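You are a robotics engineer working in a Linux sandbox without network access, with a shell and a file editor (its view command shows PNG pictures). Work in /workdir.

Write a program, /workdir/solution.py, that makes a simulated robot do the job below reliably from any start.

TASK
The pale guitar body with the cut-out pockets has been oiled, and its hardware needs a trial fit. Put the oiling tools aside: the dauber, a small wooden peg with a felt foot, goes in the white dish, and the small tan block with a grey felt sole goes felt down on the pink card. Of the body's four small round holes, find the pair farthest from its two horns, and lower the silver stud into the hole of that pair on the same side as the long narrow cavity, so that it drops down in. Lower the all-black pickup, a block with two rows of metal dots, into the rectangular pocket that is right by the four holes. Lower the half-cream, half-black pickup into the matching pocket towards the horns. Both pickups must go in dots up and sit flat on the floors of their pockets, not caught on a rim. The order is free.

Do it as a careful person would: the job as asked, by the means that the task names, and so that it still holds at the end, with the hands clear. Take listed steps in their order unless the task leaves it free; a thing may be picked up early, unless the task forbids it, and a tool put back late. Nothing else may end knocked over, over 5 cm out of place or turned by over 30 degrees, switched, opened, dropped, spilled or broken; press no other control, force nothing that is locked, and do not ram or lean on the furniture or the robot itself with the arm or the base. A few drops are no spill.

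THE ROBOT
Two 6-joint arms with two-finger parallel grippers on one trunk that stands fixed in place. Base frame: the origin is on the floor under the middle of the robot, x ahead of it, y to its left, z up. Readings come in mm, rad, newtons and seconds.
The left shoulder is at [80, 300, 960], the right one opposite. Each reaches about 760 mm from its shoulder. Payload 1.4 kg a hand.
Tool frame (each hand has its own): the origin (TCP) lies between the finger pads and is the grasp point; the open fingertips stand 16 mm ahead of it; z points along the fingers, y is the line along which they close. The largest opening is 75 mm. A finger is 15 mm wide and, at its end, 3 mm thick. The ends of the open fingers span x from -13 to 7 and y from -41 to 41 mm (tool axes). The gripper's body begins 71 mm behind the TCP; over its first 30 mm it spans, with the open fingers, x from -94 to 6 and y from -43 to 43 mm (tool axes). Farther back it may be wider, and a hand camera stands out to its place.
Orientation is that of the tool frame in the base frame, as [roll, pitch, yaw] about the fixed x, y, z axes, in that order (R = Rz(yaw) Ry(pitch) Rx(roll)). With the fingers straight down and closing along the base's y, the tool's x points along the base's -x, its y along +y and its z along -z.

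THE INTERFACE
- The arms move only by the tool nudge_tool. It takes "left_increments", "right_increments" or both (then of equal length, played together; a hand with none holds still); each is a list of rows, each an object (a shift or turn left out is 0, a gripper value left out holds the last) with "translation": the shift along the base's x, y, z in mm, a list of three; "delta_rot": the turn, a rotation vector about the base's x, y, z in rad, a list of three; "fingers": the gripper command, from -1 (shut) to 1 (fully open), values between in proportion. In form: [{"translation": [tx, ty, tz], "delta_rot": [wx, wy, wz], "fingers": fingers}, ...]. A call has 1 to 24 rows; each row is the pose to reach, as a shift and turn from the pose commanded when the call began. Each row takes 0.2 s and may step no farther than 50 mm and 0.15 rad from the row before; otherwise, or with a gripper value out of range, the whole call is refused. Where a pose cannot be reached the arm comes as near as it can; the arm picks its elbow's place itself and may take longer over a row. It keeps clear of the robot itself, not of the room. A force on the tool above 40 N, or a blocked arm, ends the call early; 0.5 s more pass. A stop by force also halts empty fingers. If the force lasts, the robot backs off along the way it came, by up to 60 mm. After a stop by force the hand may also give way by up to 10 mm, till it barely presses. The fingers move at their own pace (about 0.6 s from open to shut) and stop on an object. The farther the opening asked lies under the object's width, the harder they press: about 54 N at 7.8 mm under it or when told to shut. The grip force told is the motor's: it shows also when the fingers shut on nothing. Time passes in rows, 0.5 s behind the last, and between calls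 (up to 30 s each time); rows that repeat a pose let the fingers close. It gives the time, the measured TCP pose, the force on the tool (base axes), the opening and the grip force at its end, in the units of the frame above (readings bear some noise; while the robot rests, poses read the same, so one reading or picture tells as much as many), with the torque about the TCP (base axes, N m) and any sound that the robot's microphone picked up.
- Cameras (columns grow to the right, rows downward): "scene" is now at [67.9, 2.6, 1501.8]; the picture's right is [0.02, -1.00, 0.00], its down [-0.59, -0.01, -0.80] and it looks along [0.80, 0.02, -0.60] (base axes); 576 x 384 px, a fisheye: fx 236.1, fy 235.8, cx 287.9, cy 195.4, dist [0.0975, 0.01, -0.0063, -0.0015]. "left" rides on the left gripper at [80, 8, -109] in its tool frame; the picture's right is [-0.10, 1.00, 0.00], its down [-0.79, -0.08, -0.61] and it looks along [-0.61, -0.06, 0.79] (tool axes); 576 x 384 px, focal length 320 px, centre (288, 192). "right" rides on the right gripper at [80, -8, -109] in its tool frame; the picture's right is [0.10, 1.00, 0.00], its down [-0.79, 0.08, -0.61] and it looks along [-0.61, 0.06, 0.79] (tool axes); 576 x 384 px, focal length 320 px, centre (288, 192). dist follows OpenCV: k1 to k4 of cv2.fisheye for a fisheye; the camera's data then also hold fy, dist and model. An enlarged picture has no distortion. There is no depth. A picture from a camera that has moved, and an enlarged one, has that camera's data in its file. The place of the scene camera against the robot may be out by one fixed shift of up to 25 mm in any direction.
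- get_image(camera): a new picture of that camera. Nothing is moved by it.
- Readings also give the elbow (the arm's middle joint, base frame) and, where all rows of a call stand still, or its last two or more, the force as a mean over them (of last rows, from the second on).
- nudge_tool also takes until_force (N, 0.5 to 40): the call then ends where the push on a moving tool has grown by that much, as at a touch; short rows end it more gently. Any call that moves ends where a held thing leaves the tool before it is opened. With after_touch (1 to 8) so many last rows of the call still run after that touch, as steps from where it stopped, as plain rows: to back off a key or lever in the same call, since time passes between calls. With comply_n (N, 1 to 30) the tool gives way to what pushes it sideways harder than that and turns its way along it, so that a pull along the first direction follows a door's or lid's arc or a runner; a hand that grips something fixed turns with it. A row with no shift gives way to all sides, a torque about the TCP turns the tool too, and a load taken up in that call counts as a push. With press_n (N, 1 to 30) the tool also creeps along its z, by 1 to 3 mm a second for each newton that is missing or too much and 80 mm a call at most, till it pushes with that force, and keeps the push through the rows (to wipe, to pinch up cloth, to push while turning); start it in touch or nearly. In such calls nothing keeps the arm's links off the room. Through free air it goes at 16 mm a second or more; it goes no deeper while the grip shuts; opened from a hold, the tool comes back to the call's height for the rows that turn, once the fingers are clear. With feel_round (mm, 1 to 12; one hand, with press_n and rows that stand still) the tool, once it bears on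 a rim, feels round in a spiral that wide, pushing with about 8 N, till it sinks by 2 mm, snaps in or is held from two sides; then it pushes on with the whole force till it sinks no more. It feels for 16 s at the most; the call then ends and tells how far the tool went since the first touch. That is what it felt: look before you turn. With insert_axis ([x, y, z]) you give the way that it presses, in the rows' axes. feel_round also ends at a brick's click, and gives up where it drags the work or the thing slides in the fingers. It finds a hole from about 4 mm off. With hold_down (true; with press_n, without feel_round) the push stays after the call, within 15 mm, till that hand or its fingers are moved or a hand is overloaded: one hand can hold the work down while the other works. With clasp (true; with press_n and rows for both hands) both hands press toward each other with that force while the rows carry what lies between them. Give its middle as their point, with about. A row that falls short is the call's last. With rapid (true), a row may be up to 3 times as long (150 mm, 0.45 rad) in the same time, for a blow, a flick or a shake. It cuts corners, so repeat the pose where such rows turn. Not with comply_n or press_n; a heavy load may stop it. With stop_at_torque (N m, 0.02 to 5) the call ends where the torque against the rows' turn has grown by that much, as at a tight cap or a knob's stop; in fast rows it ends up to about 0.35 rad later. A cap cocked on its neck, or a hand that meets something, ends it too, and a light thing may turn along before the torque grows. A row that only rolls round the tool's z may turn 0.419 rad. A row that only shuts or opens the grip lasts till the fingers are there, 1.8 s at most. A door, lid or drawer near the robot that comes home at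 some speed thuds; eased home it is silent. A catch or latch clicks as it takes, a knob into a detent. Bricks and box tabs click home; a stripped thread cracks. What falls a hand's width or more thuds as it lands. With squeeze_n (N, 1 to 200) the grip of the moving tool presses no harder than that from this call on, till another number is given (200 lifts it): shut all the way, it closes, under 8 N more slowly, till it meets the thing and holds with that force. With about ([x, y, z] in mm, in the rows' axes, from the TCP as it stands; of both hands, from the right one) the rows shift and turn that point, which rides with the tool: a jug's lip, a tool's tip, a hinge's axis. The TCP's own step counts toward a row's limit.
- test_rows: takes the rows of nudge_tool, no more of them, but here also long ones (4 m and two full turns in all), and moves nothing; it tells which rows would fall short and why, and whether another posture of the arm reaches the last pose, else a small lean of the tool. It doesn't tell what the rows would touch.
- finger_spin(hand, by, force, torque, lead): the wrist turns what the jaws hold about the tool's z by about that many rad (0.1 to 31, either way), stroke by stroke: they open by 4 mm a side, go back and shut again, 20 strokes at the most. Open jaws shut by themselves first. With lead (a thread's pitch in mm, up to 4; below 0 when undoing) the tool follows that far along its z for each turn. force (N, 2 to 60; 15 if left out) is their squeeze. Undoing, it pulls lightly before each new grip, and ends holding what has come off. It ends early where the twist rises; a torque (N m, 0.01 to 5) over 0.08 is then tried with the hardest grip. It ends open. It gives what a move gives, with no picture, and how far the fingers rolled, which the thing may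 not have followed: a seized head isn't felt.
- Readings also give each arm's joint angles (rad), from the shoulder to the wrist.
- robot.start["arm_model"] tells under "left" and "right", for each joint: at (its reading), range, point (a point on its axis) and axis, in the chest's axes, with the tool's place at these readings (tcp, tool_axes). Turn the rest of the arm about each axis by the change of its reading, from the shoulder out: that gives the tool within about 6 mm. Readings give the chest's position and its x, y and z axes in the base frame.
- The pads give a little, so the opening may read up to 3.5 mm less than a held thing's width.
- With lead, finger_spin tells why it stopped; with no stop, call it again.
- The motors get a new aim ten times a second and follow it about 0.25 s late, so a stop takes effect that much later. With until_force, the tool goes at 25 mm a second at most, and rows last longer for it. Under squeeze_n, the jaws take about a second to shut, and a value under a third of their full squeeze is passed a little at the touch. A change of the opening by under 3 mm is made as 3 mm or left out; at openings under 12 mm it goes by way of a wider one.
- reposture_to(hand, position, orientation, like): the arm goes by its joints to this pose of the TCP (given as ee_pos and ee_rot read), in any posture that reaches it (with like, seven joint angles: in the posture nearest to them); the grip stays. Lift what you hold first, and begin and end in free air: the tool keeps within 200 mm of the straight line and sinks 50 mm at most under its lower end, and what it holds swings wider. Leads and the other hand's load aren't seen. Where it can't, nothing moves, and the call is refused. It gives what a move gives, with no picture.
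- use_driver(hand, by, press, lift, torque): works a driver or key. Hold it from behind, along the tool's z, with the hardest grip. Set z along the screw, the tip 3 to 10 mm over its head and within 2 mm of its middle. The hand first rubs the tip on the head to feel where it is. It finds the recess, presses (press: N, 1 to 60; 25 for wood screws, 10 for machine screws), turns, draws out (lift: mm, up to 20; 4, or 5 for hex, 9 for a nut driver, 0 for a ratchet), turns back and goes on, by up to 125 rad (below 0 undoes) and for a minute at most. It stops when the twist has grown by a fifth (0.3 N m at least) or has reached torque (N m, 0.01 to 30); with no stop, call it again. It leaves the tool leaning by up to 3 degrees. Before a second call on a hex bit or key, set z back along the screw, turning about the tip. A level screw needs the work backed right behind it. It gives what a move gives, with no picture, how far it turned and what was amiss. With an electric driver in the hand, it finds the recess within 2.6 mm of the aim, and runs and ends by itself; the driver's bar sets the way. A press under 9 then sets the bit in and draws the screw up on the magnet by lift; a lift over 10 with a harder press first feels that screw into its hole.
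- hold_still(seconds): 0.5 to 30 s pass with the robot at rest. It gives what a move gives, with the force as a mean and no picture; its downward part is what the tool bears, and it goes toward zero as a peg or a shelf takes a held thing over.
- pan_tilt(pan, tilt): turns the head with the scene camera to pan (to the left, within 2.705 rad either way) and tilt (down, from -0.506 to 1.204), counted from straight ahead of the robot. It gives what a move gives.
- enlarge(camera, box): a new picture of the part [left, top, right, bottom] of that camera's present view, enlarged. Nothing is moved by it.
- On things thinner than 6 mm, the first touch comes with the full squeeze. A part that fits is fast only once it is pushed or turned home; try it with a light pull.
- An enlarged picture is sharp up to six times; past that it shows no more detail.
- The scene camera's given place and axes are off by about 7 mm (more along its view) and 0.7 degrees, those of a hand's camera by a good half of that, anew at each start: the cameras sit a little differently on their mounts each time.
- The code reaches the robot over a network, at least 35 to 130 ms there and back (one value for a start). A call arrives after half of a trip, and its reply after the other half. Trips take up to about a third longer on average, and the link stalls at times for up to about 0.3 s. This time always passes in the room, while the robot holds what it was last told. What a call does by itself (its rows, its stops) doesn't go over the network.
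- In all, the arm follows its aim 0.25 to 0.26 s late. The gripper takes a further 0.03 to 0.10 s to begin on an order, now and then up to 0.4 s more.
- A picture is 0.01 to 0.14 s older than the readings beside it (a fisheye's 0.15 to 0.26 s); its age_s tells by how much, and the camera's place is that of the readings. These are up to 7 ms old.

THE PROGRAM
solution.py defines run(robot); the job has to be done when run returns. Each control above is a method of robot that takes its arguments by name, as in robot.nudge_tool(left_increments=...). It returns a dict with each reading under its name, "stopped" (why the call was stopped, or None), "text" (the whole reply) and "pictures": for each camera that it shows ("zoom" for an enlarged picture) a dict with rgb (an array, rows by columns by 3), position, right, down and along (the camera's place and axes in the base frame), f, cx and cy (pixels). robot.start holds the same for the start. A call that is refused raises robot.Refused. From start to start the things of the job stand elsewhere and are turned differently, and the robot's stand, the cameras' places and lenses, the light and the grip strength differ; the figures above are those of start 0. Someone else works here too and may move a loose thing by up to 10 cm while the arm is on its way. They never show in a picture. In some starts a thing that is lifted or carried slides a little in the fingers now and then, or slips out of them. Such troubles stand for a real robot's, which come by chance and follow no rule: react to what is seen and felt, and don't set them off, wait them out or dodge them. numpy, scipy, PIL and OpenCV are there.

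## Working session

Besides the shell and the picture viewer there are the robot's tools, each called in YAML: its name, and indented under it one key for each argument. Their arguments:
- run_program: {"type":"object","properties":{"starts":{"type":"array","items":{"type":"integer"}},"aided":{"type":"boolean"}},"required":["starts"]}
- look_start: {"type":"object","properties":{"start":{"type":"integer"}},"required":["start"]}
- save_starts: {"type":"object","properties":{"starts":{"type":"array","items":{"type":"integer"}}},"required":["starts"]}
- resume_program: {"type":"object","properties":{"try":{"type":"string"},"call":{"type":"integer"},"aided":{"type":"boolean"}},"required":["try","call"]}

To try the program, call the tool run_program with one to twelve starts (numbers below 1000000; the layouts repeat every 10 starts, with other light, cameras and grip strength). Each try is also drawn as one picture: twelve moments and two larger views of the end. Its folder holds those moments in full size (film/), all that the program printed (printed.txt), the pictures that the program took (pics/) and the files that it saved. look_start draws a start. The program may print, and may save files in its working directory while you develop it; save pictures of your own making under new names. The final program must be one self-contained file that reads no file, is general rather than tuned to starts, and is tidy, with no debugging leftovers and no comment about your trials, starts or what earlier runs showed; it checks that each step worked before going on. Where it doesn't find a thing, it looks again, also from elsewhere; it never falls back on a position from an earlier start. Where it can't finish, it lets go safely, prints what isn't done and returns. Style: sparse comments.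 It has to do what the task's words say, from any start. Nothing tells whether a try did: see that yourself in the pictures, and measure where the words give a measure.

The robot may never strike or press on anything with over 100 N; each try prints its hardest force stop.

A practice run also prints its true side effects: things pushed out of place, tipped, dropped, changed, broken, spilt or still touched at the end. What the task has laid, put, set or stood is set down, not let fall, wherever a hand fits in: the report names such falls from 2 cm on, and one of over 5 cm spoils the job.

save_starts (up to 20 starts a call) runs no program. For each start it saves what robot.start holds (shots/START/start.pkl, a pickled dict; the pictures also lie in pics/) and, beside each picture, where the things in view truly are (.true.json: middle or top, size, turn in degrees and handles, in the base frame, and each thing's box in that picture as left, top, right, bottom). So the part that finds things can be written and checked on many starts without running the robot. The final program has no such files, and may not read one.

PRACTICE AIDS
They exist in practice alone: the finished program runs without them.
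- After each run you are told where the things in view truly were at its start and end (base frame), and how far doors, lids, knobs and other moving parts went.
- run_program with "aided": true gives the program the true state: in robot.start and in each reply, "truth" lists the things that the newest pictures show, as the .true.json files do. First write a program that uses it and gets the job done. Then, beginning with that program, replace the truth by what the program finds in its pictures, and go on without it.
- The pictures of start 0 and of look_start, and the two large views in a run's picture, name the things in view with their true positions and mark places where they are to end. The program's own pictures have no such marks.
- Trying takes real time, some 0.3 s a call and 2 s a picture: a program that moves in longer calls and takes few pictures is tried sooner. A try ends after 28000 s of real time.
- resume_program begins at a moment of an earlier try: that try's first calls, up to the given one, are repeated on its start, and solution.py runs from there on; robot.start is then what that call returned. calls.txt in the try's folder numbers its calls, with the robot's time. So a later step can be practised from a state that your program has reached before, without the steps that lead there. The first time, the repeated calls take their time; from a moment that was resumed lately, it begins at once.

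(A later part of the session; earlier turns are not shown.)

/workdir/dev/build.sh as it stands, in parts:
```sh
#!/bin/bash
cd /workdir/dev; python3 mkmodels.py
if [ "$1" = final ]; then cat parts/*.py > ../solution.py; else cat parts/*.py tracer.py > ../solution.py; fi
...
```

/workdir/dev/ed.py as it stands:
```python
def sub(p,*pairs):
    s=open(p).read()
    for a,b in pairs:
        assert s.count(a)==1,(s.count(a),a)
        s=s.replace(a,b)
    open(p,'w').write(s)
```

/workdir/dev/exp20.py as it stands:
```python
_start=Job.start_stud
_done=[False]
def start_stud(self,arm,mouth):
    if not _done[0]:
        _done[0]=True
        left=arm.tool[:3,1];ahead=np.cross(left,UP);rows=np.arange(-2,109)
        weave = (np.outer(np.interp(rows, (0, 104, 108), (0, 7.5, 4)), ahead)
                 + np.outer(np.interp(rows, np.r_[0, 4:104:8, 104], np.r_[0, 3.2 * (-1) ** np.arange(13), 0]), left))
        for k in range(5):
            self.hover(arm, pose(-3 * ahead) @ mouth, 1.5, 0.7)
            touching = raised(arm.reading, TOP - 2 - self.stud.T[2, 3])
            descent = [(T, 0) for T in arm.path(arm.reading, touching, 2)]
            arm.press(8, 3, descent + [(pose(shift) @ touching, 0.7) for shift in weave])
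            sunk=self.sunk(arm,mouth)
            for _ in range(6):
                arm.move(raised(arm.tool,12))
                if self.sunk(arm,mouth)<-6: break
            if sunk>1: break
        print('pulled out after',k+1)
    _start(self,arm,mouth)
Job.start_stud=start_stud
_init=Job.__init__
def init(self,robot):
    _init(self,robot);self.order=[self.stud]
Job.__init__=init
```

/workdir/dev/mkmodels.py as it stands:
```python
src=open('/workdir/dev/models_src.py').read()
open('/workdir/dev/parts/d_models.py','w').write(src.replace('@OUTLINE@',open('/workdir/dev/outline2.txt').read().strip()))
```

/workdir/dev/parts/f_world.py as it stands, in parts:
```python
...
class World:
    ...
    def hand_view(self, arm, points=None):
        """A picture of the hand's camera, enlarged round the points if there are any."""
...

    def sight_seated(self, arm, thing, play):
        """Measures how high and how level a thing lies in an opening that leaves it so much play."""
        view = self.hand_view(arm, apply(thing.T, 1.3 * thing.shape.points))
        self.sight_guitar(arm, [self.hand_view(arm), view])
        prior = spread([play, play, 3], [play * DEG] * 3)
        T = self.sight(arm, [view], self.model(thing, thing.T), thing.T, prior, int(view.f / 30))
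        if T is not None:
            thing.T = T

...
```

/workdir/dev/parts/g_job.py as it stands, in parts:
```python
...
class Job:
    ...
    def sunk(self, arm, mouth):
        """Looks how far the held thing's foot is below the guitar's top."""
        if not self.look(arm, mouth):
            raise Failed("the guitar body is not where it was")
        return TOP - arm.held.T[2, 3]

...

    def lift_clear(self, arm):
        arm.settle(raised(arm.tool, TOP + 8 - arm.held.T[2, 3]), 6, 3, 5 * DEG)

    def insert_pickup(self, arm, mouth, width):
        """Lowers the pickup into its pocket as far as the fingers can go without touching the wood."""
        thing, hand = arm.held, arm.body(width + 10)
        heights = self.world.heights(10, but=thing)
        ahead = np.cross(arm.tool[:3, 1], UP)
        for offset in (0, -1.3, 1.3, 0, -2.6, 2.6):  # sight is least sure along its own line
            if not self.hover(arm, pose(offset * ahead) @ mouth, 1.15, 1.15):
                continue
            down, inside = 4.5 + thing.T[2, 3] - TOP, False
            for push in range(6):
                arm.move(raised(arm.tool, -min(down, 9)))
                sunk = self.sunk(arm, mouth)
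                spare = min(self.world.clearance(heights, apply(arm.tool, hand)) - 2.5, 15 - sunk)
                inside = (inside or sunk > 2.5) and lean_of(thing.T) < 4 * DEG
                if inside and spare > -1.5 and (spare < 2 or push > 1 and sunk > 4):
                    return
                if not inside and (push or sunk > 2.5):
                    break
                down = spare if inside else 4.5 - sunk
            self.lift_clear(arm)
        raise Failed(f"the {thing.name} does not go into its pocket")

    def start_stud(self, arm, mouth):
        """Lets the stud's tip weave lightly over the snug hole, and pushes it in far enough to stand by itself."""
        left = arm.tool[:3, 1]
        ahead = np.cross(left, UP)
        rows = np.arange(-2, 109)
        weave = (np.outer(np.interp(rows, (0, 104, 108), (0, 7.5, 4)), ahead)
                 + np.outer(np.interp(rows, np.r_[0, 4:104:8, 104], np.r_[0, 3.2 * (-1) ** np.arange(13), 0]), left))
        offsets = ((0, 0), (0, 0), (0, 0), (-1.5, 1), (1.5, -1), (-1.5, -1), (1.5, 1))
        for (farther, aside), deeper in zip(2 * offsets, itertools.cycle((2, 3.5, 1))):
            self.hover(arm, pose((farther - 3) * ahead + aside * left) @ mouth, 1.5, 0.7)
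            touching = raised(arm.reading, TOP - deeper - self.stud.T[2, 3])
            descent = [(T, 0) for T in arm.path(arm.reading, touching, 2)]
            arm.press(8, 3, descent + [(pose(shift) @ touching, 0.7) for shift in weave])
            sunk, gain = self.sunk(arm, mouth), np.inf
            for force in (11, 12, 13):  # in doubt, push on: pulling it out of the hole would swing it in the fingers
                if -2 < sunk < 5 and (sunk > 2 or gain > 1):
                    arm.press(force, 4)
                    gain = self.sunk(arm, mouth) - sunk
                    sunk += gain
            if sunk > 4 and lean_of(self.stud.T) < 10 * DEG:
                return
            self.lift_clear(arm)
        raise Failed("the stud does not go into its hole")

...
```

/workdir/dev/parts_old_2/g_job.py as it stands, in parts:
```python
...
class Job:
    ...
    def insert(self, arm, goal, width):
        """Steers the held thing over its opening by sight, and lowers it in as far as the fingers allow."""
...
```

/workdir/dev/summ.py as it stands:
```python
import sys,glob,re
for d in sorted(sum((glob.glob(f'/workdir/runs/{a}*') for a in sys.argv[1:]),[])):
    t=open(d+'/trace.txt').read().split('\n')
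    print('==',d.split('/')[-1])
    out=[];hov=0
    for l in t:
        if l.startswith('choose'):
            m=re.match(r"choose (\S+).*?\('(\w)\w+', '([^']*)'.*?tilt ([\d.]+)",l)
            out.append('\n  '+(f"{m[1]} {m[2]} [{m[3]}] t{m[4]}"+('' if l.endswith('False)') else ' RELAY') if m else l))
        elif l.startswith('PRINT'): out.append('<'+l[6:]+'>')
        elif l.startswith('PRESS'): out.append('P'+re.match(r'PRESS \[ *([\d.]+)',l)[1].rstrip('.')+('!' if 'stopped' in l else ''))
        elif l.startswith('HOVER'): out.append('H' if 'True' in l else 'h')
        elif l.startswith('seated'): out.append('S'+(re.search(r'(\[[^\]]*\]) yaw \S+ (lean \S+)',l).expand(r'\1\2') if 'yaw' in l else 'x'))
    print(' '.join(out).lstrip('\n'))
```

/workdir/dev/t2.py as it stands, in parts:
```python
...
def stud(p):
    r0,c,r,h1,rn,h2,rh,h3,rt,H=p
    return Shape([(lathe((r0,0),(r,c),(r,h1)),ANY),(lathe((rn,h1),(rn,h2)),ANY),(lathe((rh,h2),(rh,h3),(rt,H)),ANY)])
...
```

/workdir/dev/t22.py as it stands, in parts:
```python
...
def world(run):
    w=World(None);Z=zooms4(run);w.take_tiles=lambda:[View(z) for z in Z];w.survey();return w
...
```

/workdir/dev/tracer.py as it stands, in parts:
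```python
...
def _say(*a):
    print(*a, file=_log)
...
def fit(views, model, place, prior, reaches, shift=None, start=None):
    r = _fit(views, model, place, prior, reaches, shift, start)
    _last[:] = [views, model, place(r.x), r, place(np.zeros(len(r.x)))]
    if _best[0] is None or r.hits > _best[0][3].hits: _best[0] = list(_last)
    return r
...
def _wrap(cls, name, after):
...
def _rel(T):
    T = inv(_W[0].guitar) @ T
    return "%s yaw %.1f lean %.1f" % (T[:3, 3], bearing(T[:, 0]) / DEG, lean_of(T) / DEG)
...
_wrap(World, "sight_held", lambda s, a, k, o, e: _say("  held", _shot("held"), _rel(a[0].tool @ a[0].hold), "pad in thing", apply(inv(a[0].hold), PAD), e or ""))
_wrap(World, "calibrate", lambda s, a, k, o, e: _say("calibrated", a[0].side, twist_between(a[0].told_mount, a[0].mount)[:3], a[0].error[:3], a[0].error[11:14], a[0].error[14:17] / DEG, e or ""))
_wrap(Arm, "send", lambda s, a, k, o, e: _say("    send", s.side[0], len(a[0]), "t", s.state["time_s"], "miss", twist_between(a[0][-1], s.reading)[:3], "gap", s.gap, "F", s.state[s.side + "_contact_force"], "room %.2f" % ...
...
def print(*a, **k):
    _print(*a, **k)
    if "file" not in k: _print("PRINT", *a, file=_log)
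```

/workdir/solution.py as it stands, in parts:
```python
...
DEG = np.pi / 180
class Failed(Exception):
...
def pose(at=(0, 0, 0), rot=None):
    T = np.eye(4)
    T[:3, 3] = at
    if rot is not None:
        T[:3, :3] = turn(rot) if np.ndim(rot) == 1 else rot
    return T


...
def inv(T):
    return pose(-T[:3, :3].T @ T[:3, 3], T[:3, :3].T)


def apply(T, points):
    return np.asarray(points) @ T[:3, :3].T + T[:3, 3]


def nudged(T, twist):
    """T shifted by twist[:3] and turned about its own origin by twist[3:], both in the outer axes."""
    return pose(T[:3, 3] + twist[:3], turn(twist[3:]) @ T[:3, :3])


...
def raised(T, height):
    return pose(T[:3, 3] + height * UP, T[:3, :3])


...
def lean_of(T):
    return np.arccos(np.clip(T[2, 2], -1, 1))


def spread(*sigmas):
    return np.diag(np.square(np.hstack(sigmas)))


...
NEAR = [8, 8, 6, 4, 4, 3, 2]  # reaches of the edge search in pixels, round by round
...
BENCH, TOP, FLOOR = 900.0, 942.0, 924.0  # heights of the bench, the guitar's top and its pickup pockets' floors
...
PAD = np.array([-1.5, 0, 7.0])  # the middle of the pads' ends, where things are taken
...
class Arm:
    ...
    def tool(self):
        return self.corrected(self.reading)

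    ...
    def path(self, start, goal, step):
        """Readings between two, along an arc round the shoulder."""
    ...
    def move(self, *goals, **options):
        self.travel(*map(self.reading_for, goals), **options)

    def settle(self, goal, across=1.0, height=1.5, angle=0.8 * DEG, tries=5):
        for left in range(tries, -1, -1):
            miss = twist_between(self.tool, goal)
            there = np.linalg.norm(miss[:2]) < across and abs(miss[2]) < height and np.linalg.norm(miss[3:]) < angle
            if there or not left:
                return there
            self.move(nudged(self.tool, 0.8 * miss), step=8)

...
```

```bash
cd /workdir/dev; cat > /tmp/e.py <<'EOF'
import sys; sys.path.insert(0,'/workdir/dev')
from ed import sub
sub('/workdir/dev/parts/f_world.py',
("""    def sight_seated(self""",
'''    def sight_swing(self, arm):
        """Measures how far a thing that hangs clear has swung between the pads."""
        thing, pivot = arm.held, pose(PAD)
        view = self.hand_view(arm, apply(thing.T, 1.1 * thing.shape.points))
        model, down = self.model(thing, thing.T), np.r_[-arm.tool[2, :3], 0, 0, 0]
        prior, reaches = spread([3, 0.5, 3], np.array([1.2, 0.15, 1.2]) * DEG), [int(view.f / 130) + 2] * 2 + NEAR[2:]
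        rated = []
        for degrees, slide in itertools.product(range(-18, 19, 3), (-1.5, 0, 1.5, 3)):
            own = pose(rot=[0, degrees * DEG, 0]) @ inv(pivot) @ arm.first_hold
            found = fit([view], model, lambda x: inv(arm.mount) @ nudged(pivot, x) @ own, prior, reaches,
                        start=slide * down)
            rated.append((found.merit - np.linalg.norm(found.x[:3]) / 50 - abs(degrees) / 250, own, found.x))
        _, own, x = max(rated, key=lambda entry: entry[0])
        arm.first_hold, arm.hold = pivot @ own, nudged(pivot, x) @ own
        thing.T = arm.tool @ arm.hold

    def sight_seated(self'''))
sub('/workdir/dev/parts/g_job.py',
("""    def lift_clear(self, arm):
        arm.settle(raised(arm.tool, TOP + 8 - arm.held.T[2, 3]), 6, 3, 5 * DEG)
""",
"""    def lift_clear(self, arm, mouth):
        for _ in range(7):
            arm.move(raised(arm.tool, min(TOP + 10 - arm.held.T[2, 3], 12)))
            if self.sunk(arm, mouth) < -6:
                return
        raise Failed(f"the {arm.held.name} is caught")
"""),
("""                down = spare if inside else 4.5 - sunk
            self.lift_clear(arm)
""","""                down = spare if inside else 4.5 - sunk
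            self.lift_clear(arm, mouth)
"""),
("""            for force in (11, 12, 13):  # in doubt, push on: pulling it out of the hole would swing it in the fingers
                if -2 < sunk < 5 and (sunk > 2 or gain > 1):
""","""            for force in (11, 12, 13, 14):  # in doubt, push on: pulling it out of the hole swings it in the fingers
                if -2 < sunk < 6.3 and (sunk > 2 or gain > 1):
"""),
("""            if sunk > 4 and lean_of(self.stud.T) < 10 * DEG:
                return
            self.lift_clear(arm)
""","""            if sunk >= 6.3:
                return
            self.lift_clear(arm, mouth)
            self.world.sight_swing(arm)
"""))
sub('/workdir/dev/tracer.py',
("""_wrap(World, "calibrate",""","""_wrap(World, "sight_swing", lambda s, a, k, o, e: _say("SWING", _rel(a[0].held.T), e or ""))
_wrap(World, "calibrate","""))
sub('/workdir/dev/summ.py',
("""        elif l.startswith('HOVER')""","""        elif l.startswith('SWING'): out.append('W'+l.split()[-1])
        elif l.startswith('HOVER')"""))
sub('/workdir/dev/exp20.py',
("""        print('pulled out after',k+1)
""","""        print('pulled out after',k+1)
        self.world.sight_swing(arm)
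"""))
EOF
python3 /tmp/e.py; ./build.sh; awk 'length>120' parts/*.py; cat parts/*.py tracer.py exp20.py > ../solution.py
```

```text
(no output)
```

run_program:
  starts: [82,62,53,44,58,60]
  aided: true

```text
start 82: the program ran to its end; ended at 332 s after 275 calls; force stops 0; side effects: none; picture: runs/047_start82/film.png
truly, at the start (base frame, mm): lower tailpiece hole top [522.0, 28.0, 916.0], turned -15.0 degrees; felt oil dauber middle [564.0, -163.0, 943.0], turned -90.0 degrees; felt waxing block middle [530.0, 140.0, 958.0], turned -90.0 degrees; black pickup middle [474.0, 311.0, 910.0], turned -49.0 degrees; bridge pickup pocket top [563.0, -55.0, 924.0], turned -90.0 degrees; cream striped pickup middle [460.0, -270.0, 910.0], turned -90.0 degrees; neck pickup pocket top [564.0, -153.0, 924.0], turned -90.0 degrees; tool drawer middle [600.0, 370.0, 740.0], slid to 0.0 (shut 0.0, open 360.0); hardware drawer middle [600.0, -410.0, 740.0], slid to 0.0 (shut 0.0, open 360.0); guitar body middle [569.0, -56.0, 921.0], turned -90.0 degrees; drilled stud holder middle [705.0, -400.0, 911.0], turned -108.0 degrees; clamp drawer middle [600.0, -20.0, 740.0], slid to 0.0 (shut 0.0, open 360.0)
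truly, at the end (base frame, mm): bridge stud middle [522.0, 28.0, 934.0], turned -66.0 degrees; lower tailpiece hole top [521.0, 28.0, 916.0], turned -15.0 degrees; felt oil dauber middle [564.0, -163.0, 943.0], turned -90.0 degrees; white oil dish middle [538.0, -420.0, 918.0], turned -34.0 degrees; felt waxing block middle [530.0, 140.0, 958.0], turned -90.0 degrees; build card middle [542.0, 436.0, 901.0], turned -59.0 degrees; black pickup middle [474.0, 311.0, 910.0], turned -49.0 degrees; bridge pickup pocket top [563.0, -55.0, 924.0], turned -90.0 degrees; cream striped pickup middle [460.0, -270.0, 910.0], turned -90.0 degrees; neck pickup pocket top [564.0, -153.0, 924.0], turned -90.0 degrees; wooden mallet middle [712.0, 505.0, 930.0], turned 88.0 degrees
truly, parts that move: tool drawer slides from 0 (shut) to 360 (open) mm: 0 at the start, 0 to 0 on the way, 0 at the end; hardware drawer slides from 0 (shut) to 360 (open) mm: 0 at the start, 0 to 0 on the way, 0 at the end; clamp drawer slides from 0 (shut) to 360 (open) mm: 0 at the start, 0 to 0 on the way, 0 at the end
pulled out after 1
Everything is in place.

start 62: the program ran to its end; ended at 336 s after 240 calls; force stops 0; side effects: none; picture: runs/047_start62/film.png
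truly, at the start (base frame, mm): bridge stud middle [550.0, -250.0, 918.0], turned -90.0 degrees; lower tailpiece hole top [522.0, 28.0, 916.0], turned -15.0 degrees; felt oil dauber middle [564.0, -163.0, 943.0], turned -90.0 degrees; felt waxing block middle [530.0, 140.0, 958.0], turned -90.0 degrees; build card middle [542.0, 436.0, 901.0], turned -59.0 degrees; black pickup middle [474.0, 311.0, 910.0], turned -49.0 degrees; bridge pickup pocket top [563.0, -55.0, 924.0], turned -90.0 degrees; cream striped pickup middle [460.0, -270.0, 910.0], turned -90.0 degrees; neck pickup pocket top [564.0, -153.0, 924.0], turned -90.0 degrees; tool drawer middle [600.0, 370.0, 740.0], slid to 0.0 (shut 0.0, open 360.0); hardware drawer middle [600.0, -410.0, 740.0], slid to 0.0 (shut 0.0, open 360.0); guitar body middle [569.0, -56.0, 921.0], turned -90.0 degrees; drilled stud holder middle [705.0, -400.0, 911.0], turned -108.0 degrees; clamp drawer middle [600.0, -20.0, 740.0], slid to 0.0 (shut 0.0, open 360.0)
truly, at the end (base frame, mm): bridge stud middle [522.0, 28.0, 934.0], turned -64.0 degrees; lower tailpiece hole top [522.0, 28.0, 916.0], turned -15.0 degrees; felt oil dauber middle [564.0, -163.0, 943.0], turned -90.0 degrees; white oil dish middle [538.0, -420.0, 918.0], turned -34.0 degrees; felt waxing block middle [530.0, 140.0, 958.0], turned -90.0 degrees; build card middle [542.0, 436.0, 901.0], turned -59.0 degrees; black pickup middle [474.0, 311.0, 910.0], turned -49.0 degrees; bridge pickup pocket top [563.0, -55.0, 924.0], turned -90.0 degrees; cream striped pickup middle [460.0, -270.0, 910.0], turned -90.0 degrees; neck pickup pocket top [564.0, -153.0, 924.0], turned -90.0 degrees; wooden mallet middle [712.0, 505.0, 930.0], turned 88.0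 degrees
truly, parts that move: tool drawer slides from 0 (shut) to 360 (open) mm: 0 at the start, 0 to 0 on the way, 0 at the end; hardware drawer slides from 0 (shut) to 360 (open) mm: 0 at the start, 0 to 0 on the way, 0 at the end; clamp drawer slides from 0 (shut) to 360 (open) mm: 0 at the start, 0 to 0 on the way, 0 at the end
pulled out after 2
Everything is in place.

start 53: the program ran to its end; ended at 386 s after 280 calls; force stops 0; side effects: none; picture: runs/047_start53/film.png
truly, at the start (base frame, mm): bridge stud middle [600.0, -200.0, 918.0], turned -90.0 degrees; lower tailpiece hole top [572.0, 78.0, 916.0], turned -15.0 degrees; felt oil dauber middle [614.0, -113.0, 943.0], turned -90.0 degrees; white oil dish middle [636.0, -332.0, 918.0], turned 49.0 degrees; felt waxing block middle [580.0, 190.0, 958.0], turned -90.0 degrees; build card middle [488.0, 367.0, 901.0], turned -72.0 degrees; bridge pickup pocket top [613.0, -5.0, 924.0], turned -90.0 degrees; cream striped pickup middle [510.0, -220.0, 910.0], turned -90.0 degrees; neck pickup pocket top [614.0, -103.0, 924.0], turned -90.0 degrees; hardware drawer middle [650.0, -360.0, 740.0], slid to 0.0 (shut 0.0, open 360.0); tool drawer middle [650.0, 420.0, 740.0], slid to 0.0 (shut 0.0, open 360.0); guitar body middle [619.0, -6.0, 921.0], turned -90.0 degrees; drilled stud holder middle [755.0, -350.0, 911.0], turned -108.0 degrees; clamp drawer middle [650.0, 30.0, 740.0], slid to 0.0 (shut 0.0, open 360.0)
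truly, at the end (base frame, mm): bridge stud middle [572.0, 78.0, 934.0], turned -67.0 degrees; lower tailpiece hole top [572.0, 78.0, 916.0], turned -15.0 degrees; felt oil dauber middle [614.0, -113.0, 943.0], turned -90.0 degrees; white oil dish middle [636.0, -332.0, 918.0], turned 49.0 degrees; felt waxing block middle [580.0, 190.0, 958.0], turned -90.0 degrees; build card middle [488.0, 367.0, 901.0], turned -72.0 degrees; black pickup middle [597.0, 404.0, 910.0], turned 96.0 degrees; bridge pickup pocket top [613.0, -5.0, 924.0], turned -90.0 degrees; cream striped pickup middle [510.0, -220.0, 910.0], turned -90.0 degrees; neck pickup pocket top [614.0, -103.0, 924.0], turned -90.0 degrees
truly, parts that move: hardware drawer slides from 0 (shut) to 360 (open) mm: 0 at the start, 0 to 0 on the way, 0 at the end; tool drawer slides from 0 (shut) to 360 (open) mm: 0 at the start, 0 to 0 on the way, 0 at the end; clamp drawer slides from 0 (shut) to 360 (open) mm: 0 at the start, 0 to 0 on the way, 0 at the end
pulled out after 2
Everything is in place.

start 44: the program ran to its end; ended at 597 s after 518 calls; force stops 0; side effects: none; picture: runs/047_start44/film.png
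truly, at the start (base frame, mm): lower tailpiece hole top [572.0, 78.0, 916.0], turned -15.0 degrees; felt oil dauber middle [614.0, -113.0, 943.0], turned -90.0 degrees; felt waxing block middle [580.0, 190.0, 958.0], turned -90.0 degrees; build card middle [502.0, 415.0, 901.0], turned 172.0 degrees; black pickup middle [593.0, 260.0, 910.0], turned 95.0 degrees; bridge pickup pocket top [613.0, -5.0, 924.0], turned -90.0 degrees; cream striped pickup middle [510.0, -220.0, 910.0], turned -90.0 degrees; neck pickup pocket top [614.0, -103.0, 924.0], turned -90.0 degrees; hardware drawer middle [650.0, -360.0, 740.0], slid to 0.0 (shut 0.0, open 360.0); tool drawer middle [650.0, 420.0, 740.0], slid to 0.0 (shut 0.0, open 360.0); guitar body middle [619.0, -6.0, 921.0], turned -90.0 degrees; drilled stud holder middle [755.0, -350.0, 911.0], turned -108.0 degrees; clamp drawer middle [650.0, 30.0, 740.0], slid to 0.0 (shut 0.0, open 360.0)
truly, at the end (base frame, mm): bridge stud middle [571.0, 78.0, 934.0], turned -67.0 degrees; lower tailpiece hole top [570.0, 79.0, 916.0], turned -15.0 degrees; felt oil dauber middle [613.0, -112.0, 943.0], turned -90.0 degrees; white oil dish middle [599.0, -400.0, 918.0], turned 128.0 degrees; felt waxing block middle [578.0, 190.0, 958.0], turned -90.0 degrees; build card middle [502.0, 415.0, 901.0], turned 172.0 degrees; black pickup middle [593.0, 260.0, 910.0], turned 95.0 degrees; bridge pickup pocket top [612.0, -5.0, 924.0], turned -90.0 degrees; cream striped pickup middle [510.0, -220.0, 910.0], turned -90.0 degrees; neck pickup pocket top [613.0, -102.0, 924.0], turned -90.0 degrees
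truly, parts that move: hardware drawer slides from 0 (shut) to 360 (open) mm: 0 at the start, 0 to 0 on the way, 0 at the end; tool drawer slides from 0 (shut) to 360 (open) mm: 0 at the start, 0 to 0 on the way, 0 at the end; clamp drawer slides from 0 (shut) to 360 (open) mm: 0 at the start, 0 to 0 on the way, 0 at the end
pulled out after 1
the guitar body is not where it was
Everything is in place.

start 58: the program ran to its end; ended at 268 s after 207 calls; force stops 0; side effects: none; picture: runs/047_start58/film.png
truly, at the start (base frame, mm): bridge stud middle [550.0, -200.0, 918.0], turned -90.0 degrees; lower tailpiece hole top [522.0, 78.0, 916.0], turned -15.0 degrees; felt oil dauber middle [564.0, -113.0, 943.0], turned -90.0 degrees; felt waxing block middle [530.0, 190.0, 958.0], turned -90.0 degrees; build card middle [447.0, 302.0, 901.0], turned 76.0 degrees; black pickup middle [559.0, 351.0, 910.0], turned 31.0 degrees; bridge pickup pocket top [563.0, -5.0, 924.0], turned -90.0 degrees; cream striped pickup middle [460.0, -220.0, 910.0], turned -90.0 degrees; neck pickup pocket top [564.0, -103.0, 924.0], turned -90.0 degrees; hardware drawer middle [600.0, -360.0, 740.0], slid to 0.0 (shut 0.0, open 360.0); tool drawer middle [600.0, 420.0, 740.0], slid to 0.0 (shut 0.0, open 360.0); guitar body middle [569.0, -6.0, 921.0], turned -90.0 degrees; drilled stud holder middle [705.0, -350.0, 911.0], turned -108.0 degrees; clamp drawer middle [600.0, 30.0, 740.0], slid to 0.0 (shut 0.0, open 360.0)
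truly, at the end (base frame, mm): bridge stud middle [522.0, 78.0, 934.0], turned -61.0 degrees; lower tailpiece hole top [522.0, 78.0, 916.0], turned -15.0 degrees; felt oil dauber middle [564.0, -113.0, 943.0], turned -90.0 degrees; white oil dish middle [584.0, -450.0, 918.0], turned 3.0 degrees; felt waxing block middle [530.0, 190.0, 958.0], turned -90.0 degrees; build card middle [447.0, 302.0, 901.0], turned 76.0 degrees; black pickup middle [559.0, 351.0, 910.0], turned 31.0 degrees; bridge pickup pocket top [563.0, -5.0, 924.0], turned -90.0 degrees; cream striped pickup middle [460.0, -220.0, 910.0], turned -90.0 degrees; neck pickup pocket top [564.0, -103.0, 924.0], turned -90.0 degrees; wooden mallet middle [712.0, 555.0, 930.0], turned 88.0 degrees
truly, parts that move: hardware drawer slides from 0 (shut) to 360 (open) mm: 0 at the start, 0 to 0 on the way, 0 at the end; tool drawer slides from 0 (shut) to 360 (open) mm: 0 at the start, 0 to 0 on the way, 0 at the end; clamp drawer slides from 0 (shut) to 360 (open) mm: 0 at the start, 0 to 0 on the way, 0 at the end
pulled out after 1
Everything is in place.

start 60: the program ran to its end; ended at 319 s after 282 calls; force stops 0; side effects: none; picture: runs/047_start60/film.png
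truly, at the start (base frame, mm): lower tailpiece hole top [572.0, 28.0, 916.0], turned -15.0 degrees; felt oil dauber middle [614.0, -163.0, 943.0], turned -90.0 degrees; white oil dish middle [670.0, -356.0, 918.0], turned 178.0 degrees; felt waxing block middle [580.0, 140.0, 958.0], turned -90.0 degrees; build card middle [491.0, 444.0, 901.0], turned -108.0 degrees; black pickup middle [562.0, 267.0, 910.0], turned 22.0 degrees; bridge pickup pocket top [613.0, -55.0, 924.0], turned -90.0 degrees; cream striped pickup middle [510.0, -270.0, 910.0], turned -90.0 degrees; neck pickup pocket top [614.0, -153.0, 924.0], turned -90.0 degrees; tool drawer middle [650.0, 370.0, 740.0], slid to 0.0 (shut 0.0, open 360.0); hardware drawer middle [650.0, -410.0, 740.0], slid to 0.0 (shut 0.0, open 360.0); drilled stud holder middle [755.0, -400.0, 911.0], turned -108.0 degrees; guitar body middle [619.0, -56.0, 921.0], turned -90.0 degrees; clamp drawer middle [650.0, -20.0, 740.0], slid to 0.0 (shut 0.0, open 360.0)
truly, at the end (base frame, mm): bridge stud middle [572.0, 28.0, 934.0], turned -65.0 degrees; lower tailpiece hole top [572.0, 28.0, 916.0], turned -15.0 degrees; felt oil dauber middle [614.0, -163.0, 943.0], turned -90.0 degrees; white oil dish middle [670.0, -356.0, 918.0], turned 178.0 degrees; felt waxing block middle [580.0, 140.0, 958.0], turned -90.0 degrees; build card middle [491.0, 444.0, 901.0], turned -108.0 degrees; black pickup middle [562.0, 267.0, 910.0], turned 22.0 degrees; bridge pickup pocket top [613.0, -55.0, 924.0], turned -90.0 degrees; cream striped pickup middle [510.0, -270.0, 910.0], turned -90.0 degrees; neck pickup pocket top [614.0, -153.0, 924.0], turned -90.0 degrees
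truly, parts that move: tool drawer slides from 0 (shut) to 360 (open) mm: 0 at the start, 0 to 0 on the way, 0 at the end; hardware drawer slides from 0 (shut) to 360 (open) mm: 0 at the start, 0 to 0 on the way, 0 at the end; clamp drawer slides from 0 (shut) to 360 (open) mm: 0 at the start, 0 to 0 on the way, 0 at the end
pulled out after 1
Everything is in place.
```

```bash
cd /workdir/dev && ./build.sh && awk 'length>120' parts/*.py; wc -l ../solution.py parts/*.py; cat build.sh
```

```text
  1546 ../solution.py
   124 parts/a_geom.py
   196 parts/c_vision.py
   129 parts/d_models.py
   258 parts/e_arm.py
   339 parts/f_world.py
   407 parts/g_job.py
  2999 total
#!/bin/bash
cd /workdir/dev; python3 mkmodels.py
if [ "$1" = final ]; then cat parts/*.py > ../solution.py; else cat parts/*.py tracer.py > ../solution.py; fi
python3 -m pyflakes ../solution.py 2>/dev/null; python3 -c "import ast;ast.parse(open('../solution.py').read())"
```

```bash
cd /workdir/dev && cat parts/g_job.py
```

```text
# ---------------------------------------------------------------- choosing grips

Grip = namedtuple("Grip", "cost arm tool width")
TILTS = np.arange(15, 56, 2.5) * DEG


def opening(width):
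    return min(width + 18, 75)


def grips(world, heights, arms, thing, T, opened=opening):
    """The best grip on a thing at T for each arm, pair of faces and tilt of the hand."""
    point = apply(T, thing.grip_height * UP)
    found = {}
    for arm, (angle, width, short) in itertools.product(arms, thing.grips):
        azimuth, body = arm.azimuth(point), arm.body(opened(width))
        if thing.period:
            headings = bearing(T[:, 0]) + angle + np.array([0, np.pi])
        else:
            headings = azimuth + np.arange(-60, 61, 15) * DEG
        for heading, tilt in itertools.product(headings, TILTS):
            aside = abs(wrap(heading - azimuth))
            if aside > 110 * DEG:
                continue
            tool = pose(point - short * turn(heading * UP)[:, 0], hand_axes(heading, tilt)) @ pose(-PAD)
            room = min(arm.room(tool), arm.room(raised(tool, 15)) + 0.05)
            clear = world.clearance(heights, apply(tool, body)) if room > 0.1 else -1
            if clear < 2:
                continue
            cost = 8 * max(0.45 - room, 0) + 0.4 * aside ** 2 + 2 * (tilt - 30 * DEG) ** 2 + 0.3 * max(6 - clear, 0)
            cost += 0.5 * (width > 60) + 0.02 * short
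            key = arm.side, angle, short, tilt
            if key not in found or cost < found[key].cost:
                found[key] = Grip(cost, arm, tool, width)
    return found


def pairing(picks, places):
    """The cheapest pair of grips that agree in arm, faces and tilt, with its cost."""
    pairs = [(pick.cost + places[key].cost, pick, places[key]) for key, pick in picks.items() if key in places]
    return min(pairs, key=lambda pair: pair[0], default=(np.inf, None, None))


# ---------------------------------------------------------------- the job

class Job:
    def __init__(self, robot):
        self.robot = robot
        self.world = World(robot)
        self.arms = [Arm(robot, side) for side in ("left", "right")]
        self.dauber, self.block, self.cream, self.black, self.stud, self.dish, self.card = self.world.things
        self.seats = {self.cream: NECK_POCKET, self.black: BRIDGE_POCKET, self.stud: STUD_HOLE}
        self.play = {self.cream: 3.0, self.black: 3.0, self.stud: 0.35}
        self.holders = {self.dauber: self.dish, self.block: self.card}
        self.order = [self.dauber, self.block, self.cream, self.black, self.stud]
        self.setbacks = Counter()

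    def goal(self, thing):
        if thing in self.seats:
            return self.world.guitar @ self.seats[thing]
        holder = self.holders[thing]
        return raised(holder.T, 2 if holder is self.card else 3.5)

    def started(self, thing):
        """Whether this is the stud, and it sticks in its hole."""
        if thing is not self.stud or thing.T is None:
            return False
        return thing.T[2, 3] < TOP - 3 and np.linalg.norm((thing.T - self.goal(thing))[:2, 3]) < 8

    def release_pose(self, thing, goal):
        """Where the thing is let go: the fingers have no room in a pocket or a hole."""
        return raised(goal, {self.stud: 26, self.cream: 12, self.black: 12}.get(thing, 0))

    def relays(self, thing, heights, picks, places):
        """Ways by a bare spot of the bench or of the guitar's top, where the thing can be taken anew."""
        world = self.world
        tint = world.plan.sample(world.plan.tint, world.plan.pixels(apply(inv(world.plan.told), world.grid)))
        taken = (np.abs(tint) > [0.45, 0.06, 0.08]).any(2) | (heights > BENCH + 1)
        supports = [(BENCH, widened(np.uint8(taken), 4), np.arange(560, 380, -5))]
        if thing.period:  # broad enough to bridge the holes
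            supports.append((TOP, widened(np.uint8(heights != TOP), 4), np.arange(440, 620, 5)))
        foot = box(np.linspace(-1, 1, 9), np.linspace(-1, 1, 5), [0]) * thing.shape.points.max(0)
        ys = world.guitar[1, 3] + np.arange(-130, 171, 20)
        options = []
        for (level, taken, xs), y, yaw in itertools.product(supports, ys, np.arange(0, 180, 20) * DEG):
            spots = (pose((x, y, level), yaw * UP) for x in xs)
            spot = next((T for T in spots if not taken[world.cell(apply(T, foot))].any()), None)
            if spot is not None:
                between = grips(world, heights, self.arms, thing, spot)
                first, second = pairing(picks, between), pairing(between, places)
                options.append((first[0] + second[0], *first[1:], spot))
        return options

    def wary(self, thing, found):
        """The grips, with those of a kind that has failed made dearer."""
        return {key: grip._replace(cost=grip.cost + 0.3 * self.setbacks[thing, grip.arm, grip.width])
                for key, grip in found.items()}

    def choose(self, thing):
        """Grips for taking the thing and for setting it down, and where that is, if not at its goal."""
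        world = self.world
        heights = world.heights(2, but=thing)
        if self.started(thing):  # held by its head's rim, it goes all the way with the fingers clear of the wood
            picks = grips(world, heights, self.arms, thing, raised(thing.T, 6.2))
            if not picks:
                raise Failed("no arm can push the stud down")
            return min(picks.values(), key=lambda grip: grip.cost), None, None
        picks = self.wary(thing, grips(world, heights, self.arms, thing, thing.T))
        goal = self.release_pose(thing, self.goal(thing))
        eased = heights - 4 * (thing in self.seats)
        options = []
        for degrees in (0, 15, -15, 30, -30, 45, -45, 60, -60, 75, -75, 90) if thing is self.block else (0,):
            turned = goal @ pose(rot=degrees * DEG * UP)
            places = self.wary(thing, grips(world, eased, self.arms, thing, turned, lambda width: width + 8))
            cost, pick, place = pairing(picks, places)
            options.append((cost + abs(degrees) / 60, pick, place, None))
        if min(option[0] for option in options) > 1.5:
            options += [(cost + 1, *rest) for cost, *rest in self.relays(thing, heights, picks, places)]
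        cost, pick, place, spot = min(options, key=lambda option: option[0])
        if pick is None or cost == np.inf:
            raise Failed(f"no arm can bring the {thing.name} to its place")
        return pick, place, spot

    def cross(self, arm, goal, gap=None):
        """Takes the hand to a pose, just high enough above all that is known to stand on the way."""
        world = self.world
        heights = world.heights(12, but=arm.held)
        points = arm.body(max(arm.gap, gap or 0))
        if arm.held:
            points = np.vstack([points, apply(arm.hold, arm.held.shape.points)])
        start = arm.tool
        for level in min(start[2, 3], goal[2, 3]) + np.arange(0, 200, 8):
            ends = [arm.eased(raised(T, max(level - T[2, 3], 0))) for T in (start, goal)]
            way = [ends[0], *arm.path(*ends, 10)]
            if min(world.clearance(heights, apply(T, points)) for T in way) > 30:
                break
        if level > start[2, 3] + 3:
            arm.move(ends[0], step=20)
            arm.settle(ends[0], 8, 5, 3 * DEG, 2)
        arm.move(ends[1], gap=gap)
        if level > goal[2, 3] + 3:
            arm.move(arm.eased(goal), step=20)

    def take(self, thing, grip):
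        world, arm = self.world, grip.arm
        relative = inv(thing.T) @ grip.tool

        def approach(height):
            return arm.above(thing.T @ relative, height)

        def sight(reach):
            return world.sight_thing(arm, thing, world.hand_view(arm, apply(thing.T, 1.2 * thing.shape.points)), reach)

        def lost():
            if not self.started(thing):
                thing.T = None
            return Failed(f"the {thing.name} is not where it was")
        self.cross(arm, approach(55), opening(grip.width))
        world.sight_guitar(arm, [world.hand_view(arm)])
        if not sight(12):
            raise lost()
        arm.settle(approach(22), 2, 3, tries=3)
        if not sight(5):
            raise lost()
        arm.move(approach(4), step=8)
        sight(3)
        if not arm.settle(approach(0), 1.0, 1.2, tries=4) and not arm.settle(approach(0), 2.2, 2.2, 1.5 * DEG, 4):
            raise Failed(f"the fingers do not get round the {thing.name}")
        hold = inv(arm.tool) @ thing.T
        arm.set_gap(0)
        if not -5 < arm.gap - grip.width < 2.5:
            arm.set_gap(opening(grip.width))
            raise Failed(f"the fingers did not close on the {thing.name}")
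        arm.held, arm.origin = thing, thing.T
        arm.hold = arm.first_hold = pose((0, -apply(hold, thing.grip_height * UP)[1], 0)) @ hold

    def look(self, arm, goal):
        """Measures the held thing against the fingers, and the hand against the guitar if that is in view."""
        world, thing = self.world, arm.held
        points = np.vstack([apply(T, thing.shape.points) for T in (arm.tool @ arm.hold, goal)])
        views = [world.hand_view(arm), world.hand_view(arm, points)]
        world.sight_held(arm, views[1])
        seen = world.sight_guitar(arm, views)
        thing.T = arm.tool @ arm.hold
        return seen

    def sunk(self, arm, mouth):
        """Looks how far the held thing's foot is below the guitar's top."""
        if not self.look(arm, mouth):
            raise Failed("the guitar body is not where it was")
        return TOP - arm.held.T[2, 3]

    def hover(self, arm, aim, lengthwise, sideways):
        """Steers the held thing by sight till it hangs level just over the aim, within these tolerances."""
        for _ in range(10):
            self.sunk(arm, aim)
            miss = twist_between(arm.held.T, aim)
            aside = miss[:3] @ arm.tool[:3, 1]
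            skew = np.linalg.norm(miss[3:]) > 1.2 * DEG
            if miss[2] > -5 and np.linalg.norm(miss[:2]) < lengthwise and abs(aside) < sideways and not skew:
                return True
            step = 0.8 * np.r_[miss[:2], max(miss[2] + 3, -8), miss[3:] * skew]
            arm.move(nudged(arm.held.T, step) @ inv(arm.hold))
        return False

    def lift_clear(self, arm, mouth):
        for _ in range(7):
            arm.move(raised(arm.tool, min(TOP + 10 - arm.held.T[2, 3], 12)))
            if self.sunk(arm, mouth) < -6:
                return
        raise Failed(f"the {arm.held.name} is caught")

    def insert_pickup(self, arm, mouth, width):
        """Lowers the pickup into its pocket as far as the fingers can go without touching the wood."""
        thing, hand = arm.held, arm.body(width + 10)
        heights = self.world.heights(10, but=thing)
        ahead = np.cross(arm.tool[:3, 1], UP)
        for offset in (0, -1.3, 1.3, 0, -2.6, 2.6):  # sight is least sure along its own line
            if not self.hover(arm, pose(offset * ahead) @ mouth, 1.15, 1.15):
                continue
            down, inside = 4.5 + thing.T[2, 3] - TOP, False
            for push in range(6):
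                arm.move(raised(arm.tool, -min(down, 9)))
                sunk = self.sunk(arm, mouth)
                spare = min(self.world.clearance(heights, apply(arm.tool, hand)) - 2.5, 15 - sunk)
                inside = (inside or sunk > 2.5) and lean_of(thing.T) < 4 * DEG
                if inside and spare > -1.5 and (spare < 2 or push > 1 and sunk > 4):
                    return
                if not inside and (push or sunk > 2.5):
                    break
                down = spare if inside else 4.5 - sunk
            self.lift_clear(arm, mouth)
        raise Failed(f"the {thing.name} does not go into its pocket")

    def start_stud(self, arm, mouth):
        """Lets the stud's tip weave lightly over the snug hole, and pushes it in far enough to stand by itself."""
        left = arm.tool[:3, 1]
        ahead = np.cross(left, UP)
        rows = np.arange(-2, 109)
        weave = (np.outer(np.interp(rows, (0, 104, 108), (0, 7.5, 4)), ahead)
                 + np.outer(np.interp(rows, np.r_[0, 4:104:8, 104], np.r_[0, 3.2 * (-1) ** np.arange(13), 0]), left))
        offsets = ((0, 0), (0, 0), (0, 0), (-1.5, 1), (1.5, -1), (-1.5, -1), (1.5, 1))
        for (farther, aside), deeper in zip(2 * offsets, itertools.cycle((2, 3.5, 1))):
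            self.hover(arm, pose((farther - 3) * ahead + aside * left) @ mouth, 1.5, 0.7)
            touching = raised(arm.reading, TOP - deeper - self.stud.T[2, 3])
            descent = [(T, 0) for T in arm.path(arm.reading, touching, 2)]
            arm.press(8, 3, descent + [(pose(shift) @ touching, 0.7) for shift in weave])
            sunk, gain = self.sunk(arm, mouth), np.inf
            for force in (11, 12, 13, 14):  # in doubt, push on: pulling it out of the hole swings it in the fingers
                if -2 < sunk < 6.3 and (sunk > 2 or gain > 1):
                    arm.press(force, 4)
                    gain = self.sunk(arm, mouth) - sunk
                    sunk += gain
            if sunk >= 6.3:
                return
            self.lift_clear(arm, mouth)
            self.world.sight_swing(arm)
        raise Failed("the stud does not go into its hole")

    def press_home(self, arm):
        goal = self.goal(self.stud)
        height = self.stud.T[2, 3] - goal[2, 3]
        for force in (10, 12, 12, 13, 13, 14):
            arm.press(force, min(height, 6))
            before, height = height, TOP - goal[2, 3] - self.sunk(arm, arm.held.T)
            if height < 0.7 or height < 3 and before - height < 0.4:
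                break
        self.let_go(arm, self.stud.T)
        self.world.sight_seated(arm, self.stud, self.play[self.stud])

    def set_down(self, arm, goal):
        """Lowers the held thing till it stands."""
        def height():
            return (arm.tool @ arm.hold)[2, 3] - goal[2, 3]
        arm.settle(raised(goal, max(height() - 12, 6)) @ inv(arm.hold), 2, 4, tries=3)
        stalls = 0
        for _ in range(8):
            before = height()
            if before < 0:
                return
            arm.move(raised(goal, -1.5 if before < 9 else 5) @ inv(arm.hold), step=8)
            stalls = stalls + 1 if before - height() < 0.7 else 0
            if stalls and height() < (3 if stalls == 1 else 14):  # it may have slid down in the fingers unseen
                return
        raise Failed(f"the {arm.held.name} does not go down")

    def put(self, grip, spot=None):
        """Brings the held thing to its goal, or to the given spot, and lets it go."""
        world, arm, thing = self.world, grip.arm, grip.arm.held
        holder = self.holders.get(thing) if spot is None else None
        seated = spot is None and holder is None
        goal = self.goal(thing) if spot is None else spot
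        spin = wrap(bearing((grip.tool @ arm.hold)[:, 0]) - bearing(goal[:, 0]))
        goal = goal @ pose(rot=(np.round(spin / np.pi) * np.pi if thing.period and not holder else spin) * UP)
        rim = TOP if seated else BENCH + DISH_HEIGHT if holder is self.dish else goal[2, 3]
        mouth = raised(goal, rim - goal[2, 3])
        self.cross(arm, arm.above(mouth @ inv(arm.hold), 18))
        if seated and thing is self.stud:
            self.start_stud(arm, mouth)
            goal = thing.T
        elif seated:
            self.insert_pickup(arm, mouth, grip.width)
        else:
            self.look(arm, mouth)
            if holder:
                if not world.sight_thing(arm, holder, world.hand_view(arm), 15):
                    raise Failed(f"the {holder.name} is not where it was")
                goal = pose(self.goal(thing)[:3, 3], goal[:3, :3])
            self.set_down(arm, goal)
        self.let_go(arm, goal)
        if seated and thing is not self.stud:
            world.sight_seated(arm, thing, self.play[thing])

    def let_go(self, arm, T):
        wide = min(arm.gap + 12, 75)
        arm.set_gap(wide)
        for _ in range(3):
            if arm.gap < wide - 4:  # hemmed in, the fingers would drag what they press against
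                arm.set_gap(0)
                arm.move(raised(arm.tool, 5))
                arm.set_gap(wide)
        arm.held.T, arm.held = T, None
        arm.move(arm.above(arm.tool, 25), step=10)

    def put_back(self, arm):
        """Sets the held thing down where it was taken, unless it is the stud and sticks in its hole."""
        if self.started(arm.held):
            self.let_go(arm, arm.held.T)
        else:
            self.cross(arm, raised(arm.origin, 18) @ inv(arm.hold))
            self.set_down(arm, arm.origin)
            self.let_go(arm, arm.origin)

    def withdraw(self, arm):
        """Frees the hand and takes it out of the way."""
        for chances in range(4, -1, -1):
            try:
                if arm.held:
                    arm.check_grip()
                if arm.held and chances > 1:
                    self.put_back(arm)
                elif arm.held:
                    self.let_go(arm, arm.tool @ arm.hold)
                arm.move(arm.above(arm.tool, 50), step=15)
                arm.park()
                return
            except Failed as why:
                print(why)

    def attempt(self, thing):
        for arm in self.arms:
            if not arm.calibrated:
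                try:
                    self.world.calibrate(arm)
                finally:
                    self.withdraw(arm)
        pick, place, spot = self.choose(thing)
        try:
            self.take(thing, pick)
            if place:
                self.put(place, spot)
            else:
                self.press_home(pick.arm)
        except Failed as why:
            print(why)
            self.setbacks[thing, pick.arm, pick.width] += 1
        finally:
            self.withdraw(pick.arm)

    def in_place(self, thing):
        if thing.T is None or self.holders.get(thing, thing).T is None:
            return False
        miss = inv(self.goal(thing)) @ thing.T
        across = self.play.get(thing, 11) + 3
        height = 1.6 if thing is self.stud else 5
        return np.linalg.norm(miss[:2, 3]) < across and abs(miss[2, 3]) < height and lean_of(miss) < 4 * DEG

    def work(self):
        for arm in self.arms:
            arm.travel(pose(arm.reading[:3, 3] + [-15, 0, 110], arm.reading[:3, :3]))
            arm.park()
        tries = dict.fromkeys(self.order, 8)
        while True:
            self.world.review(self.seats)
            thing = next((thing for thing in self.order if tries[thing] and not self.in_place(thing)), None)
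            if thing is None:
                return
            if thing.T is None or self.holders.get(thing, thing).T is None:
                tries[thing] = max(tries[thing] - 4, 0)
                continue
            tries[thing] -= 1
            try:
                self.attempt(thing)
            except Failed as why:
                print(why)


def run(robot):
    job = Job(robot)
    try:
        job.work()
    except (Failed, robot.Refused) as why:
        print(why)
    undone = [thing.name for thing in job.order if not job.in_place(thing)]
    print("Not in place: " + ", ".join(undone) if undone else "Everything is in place.")
```

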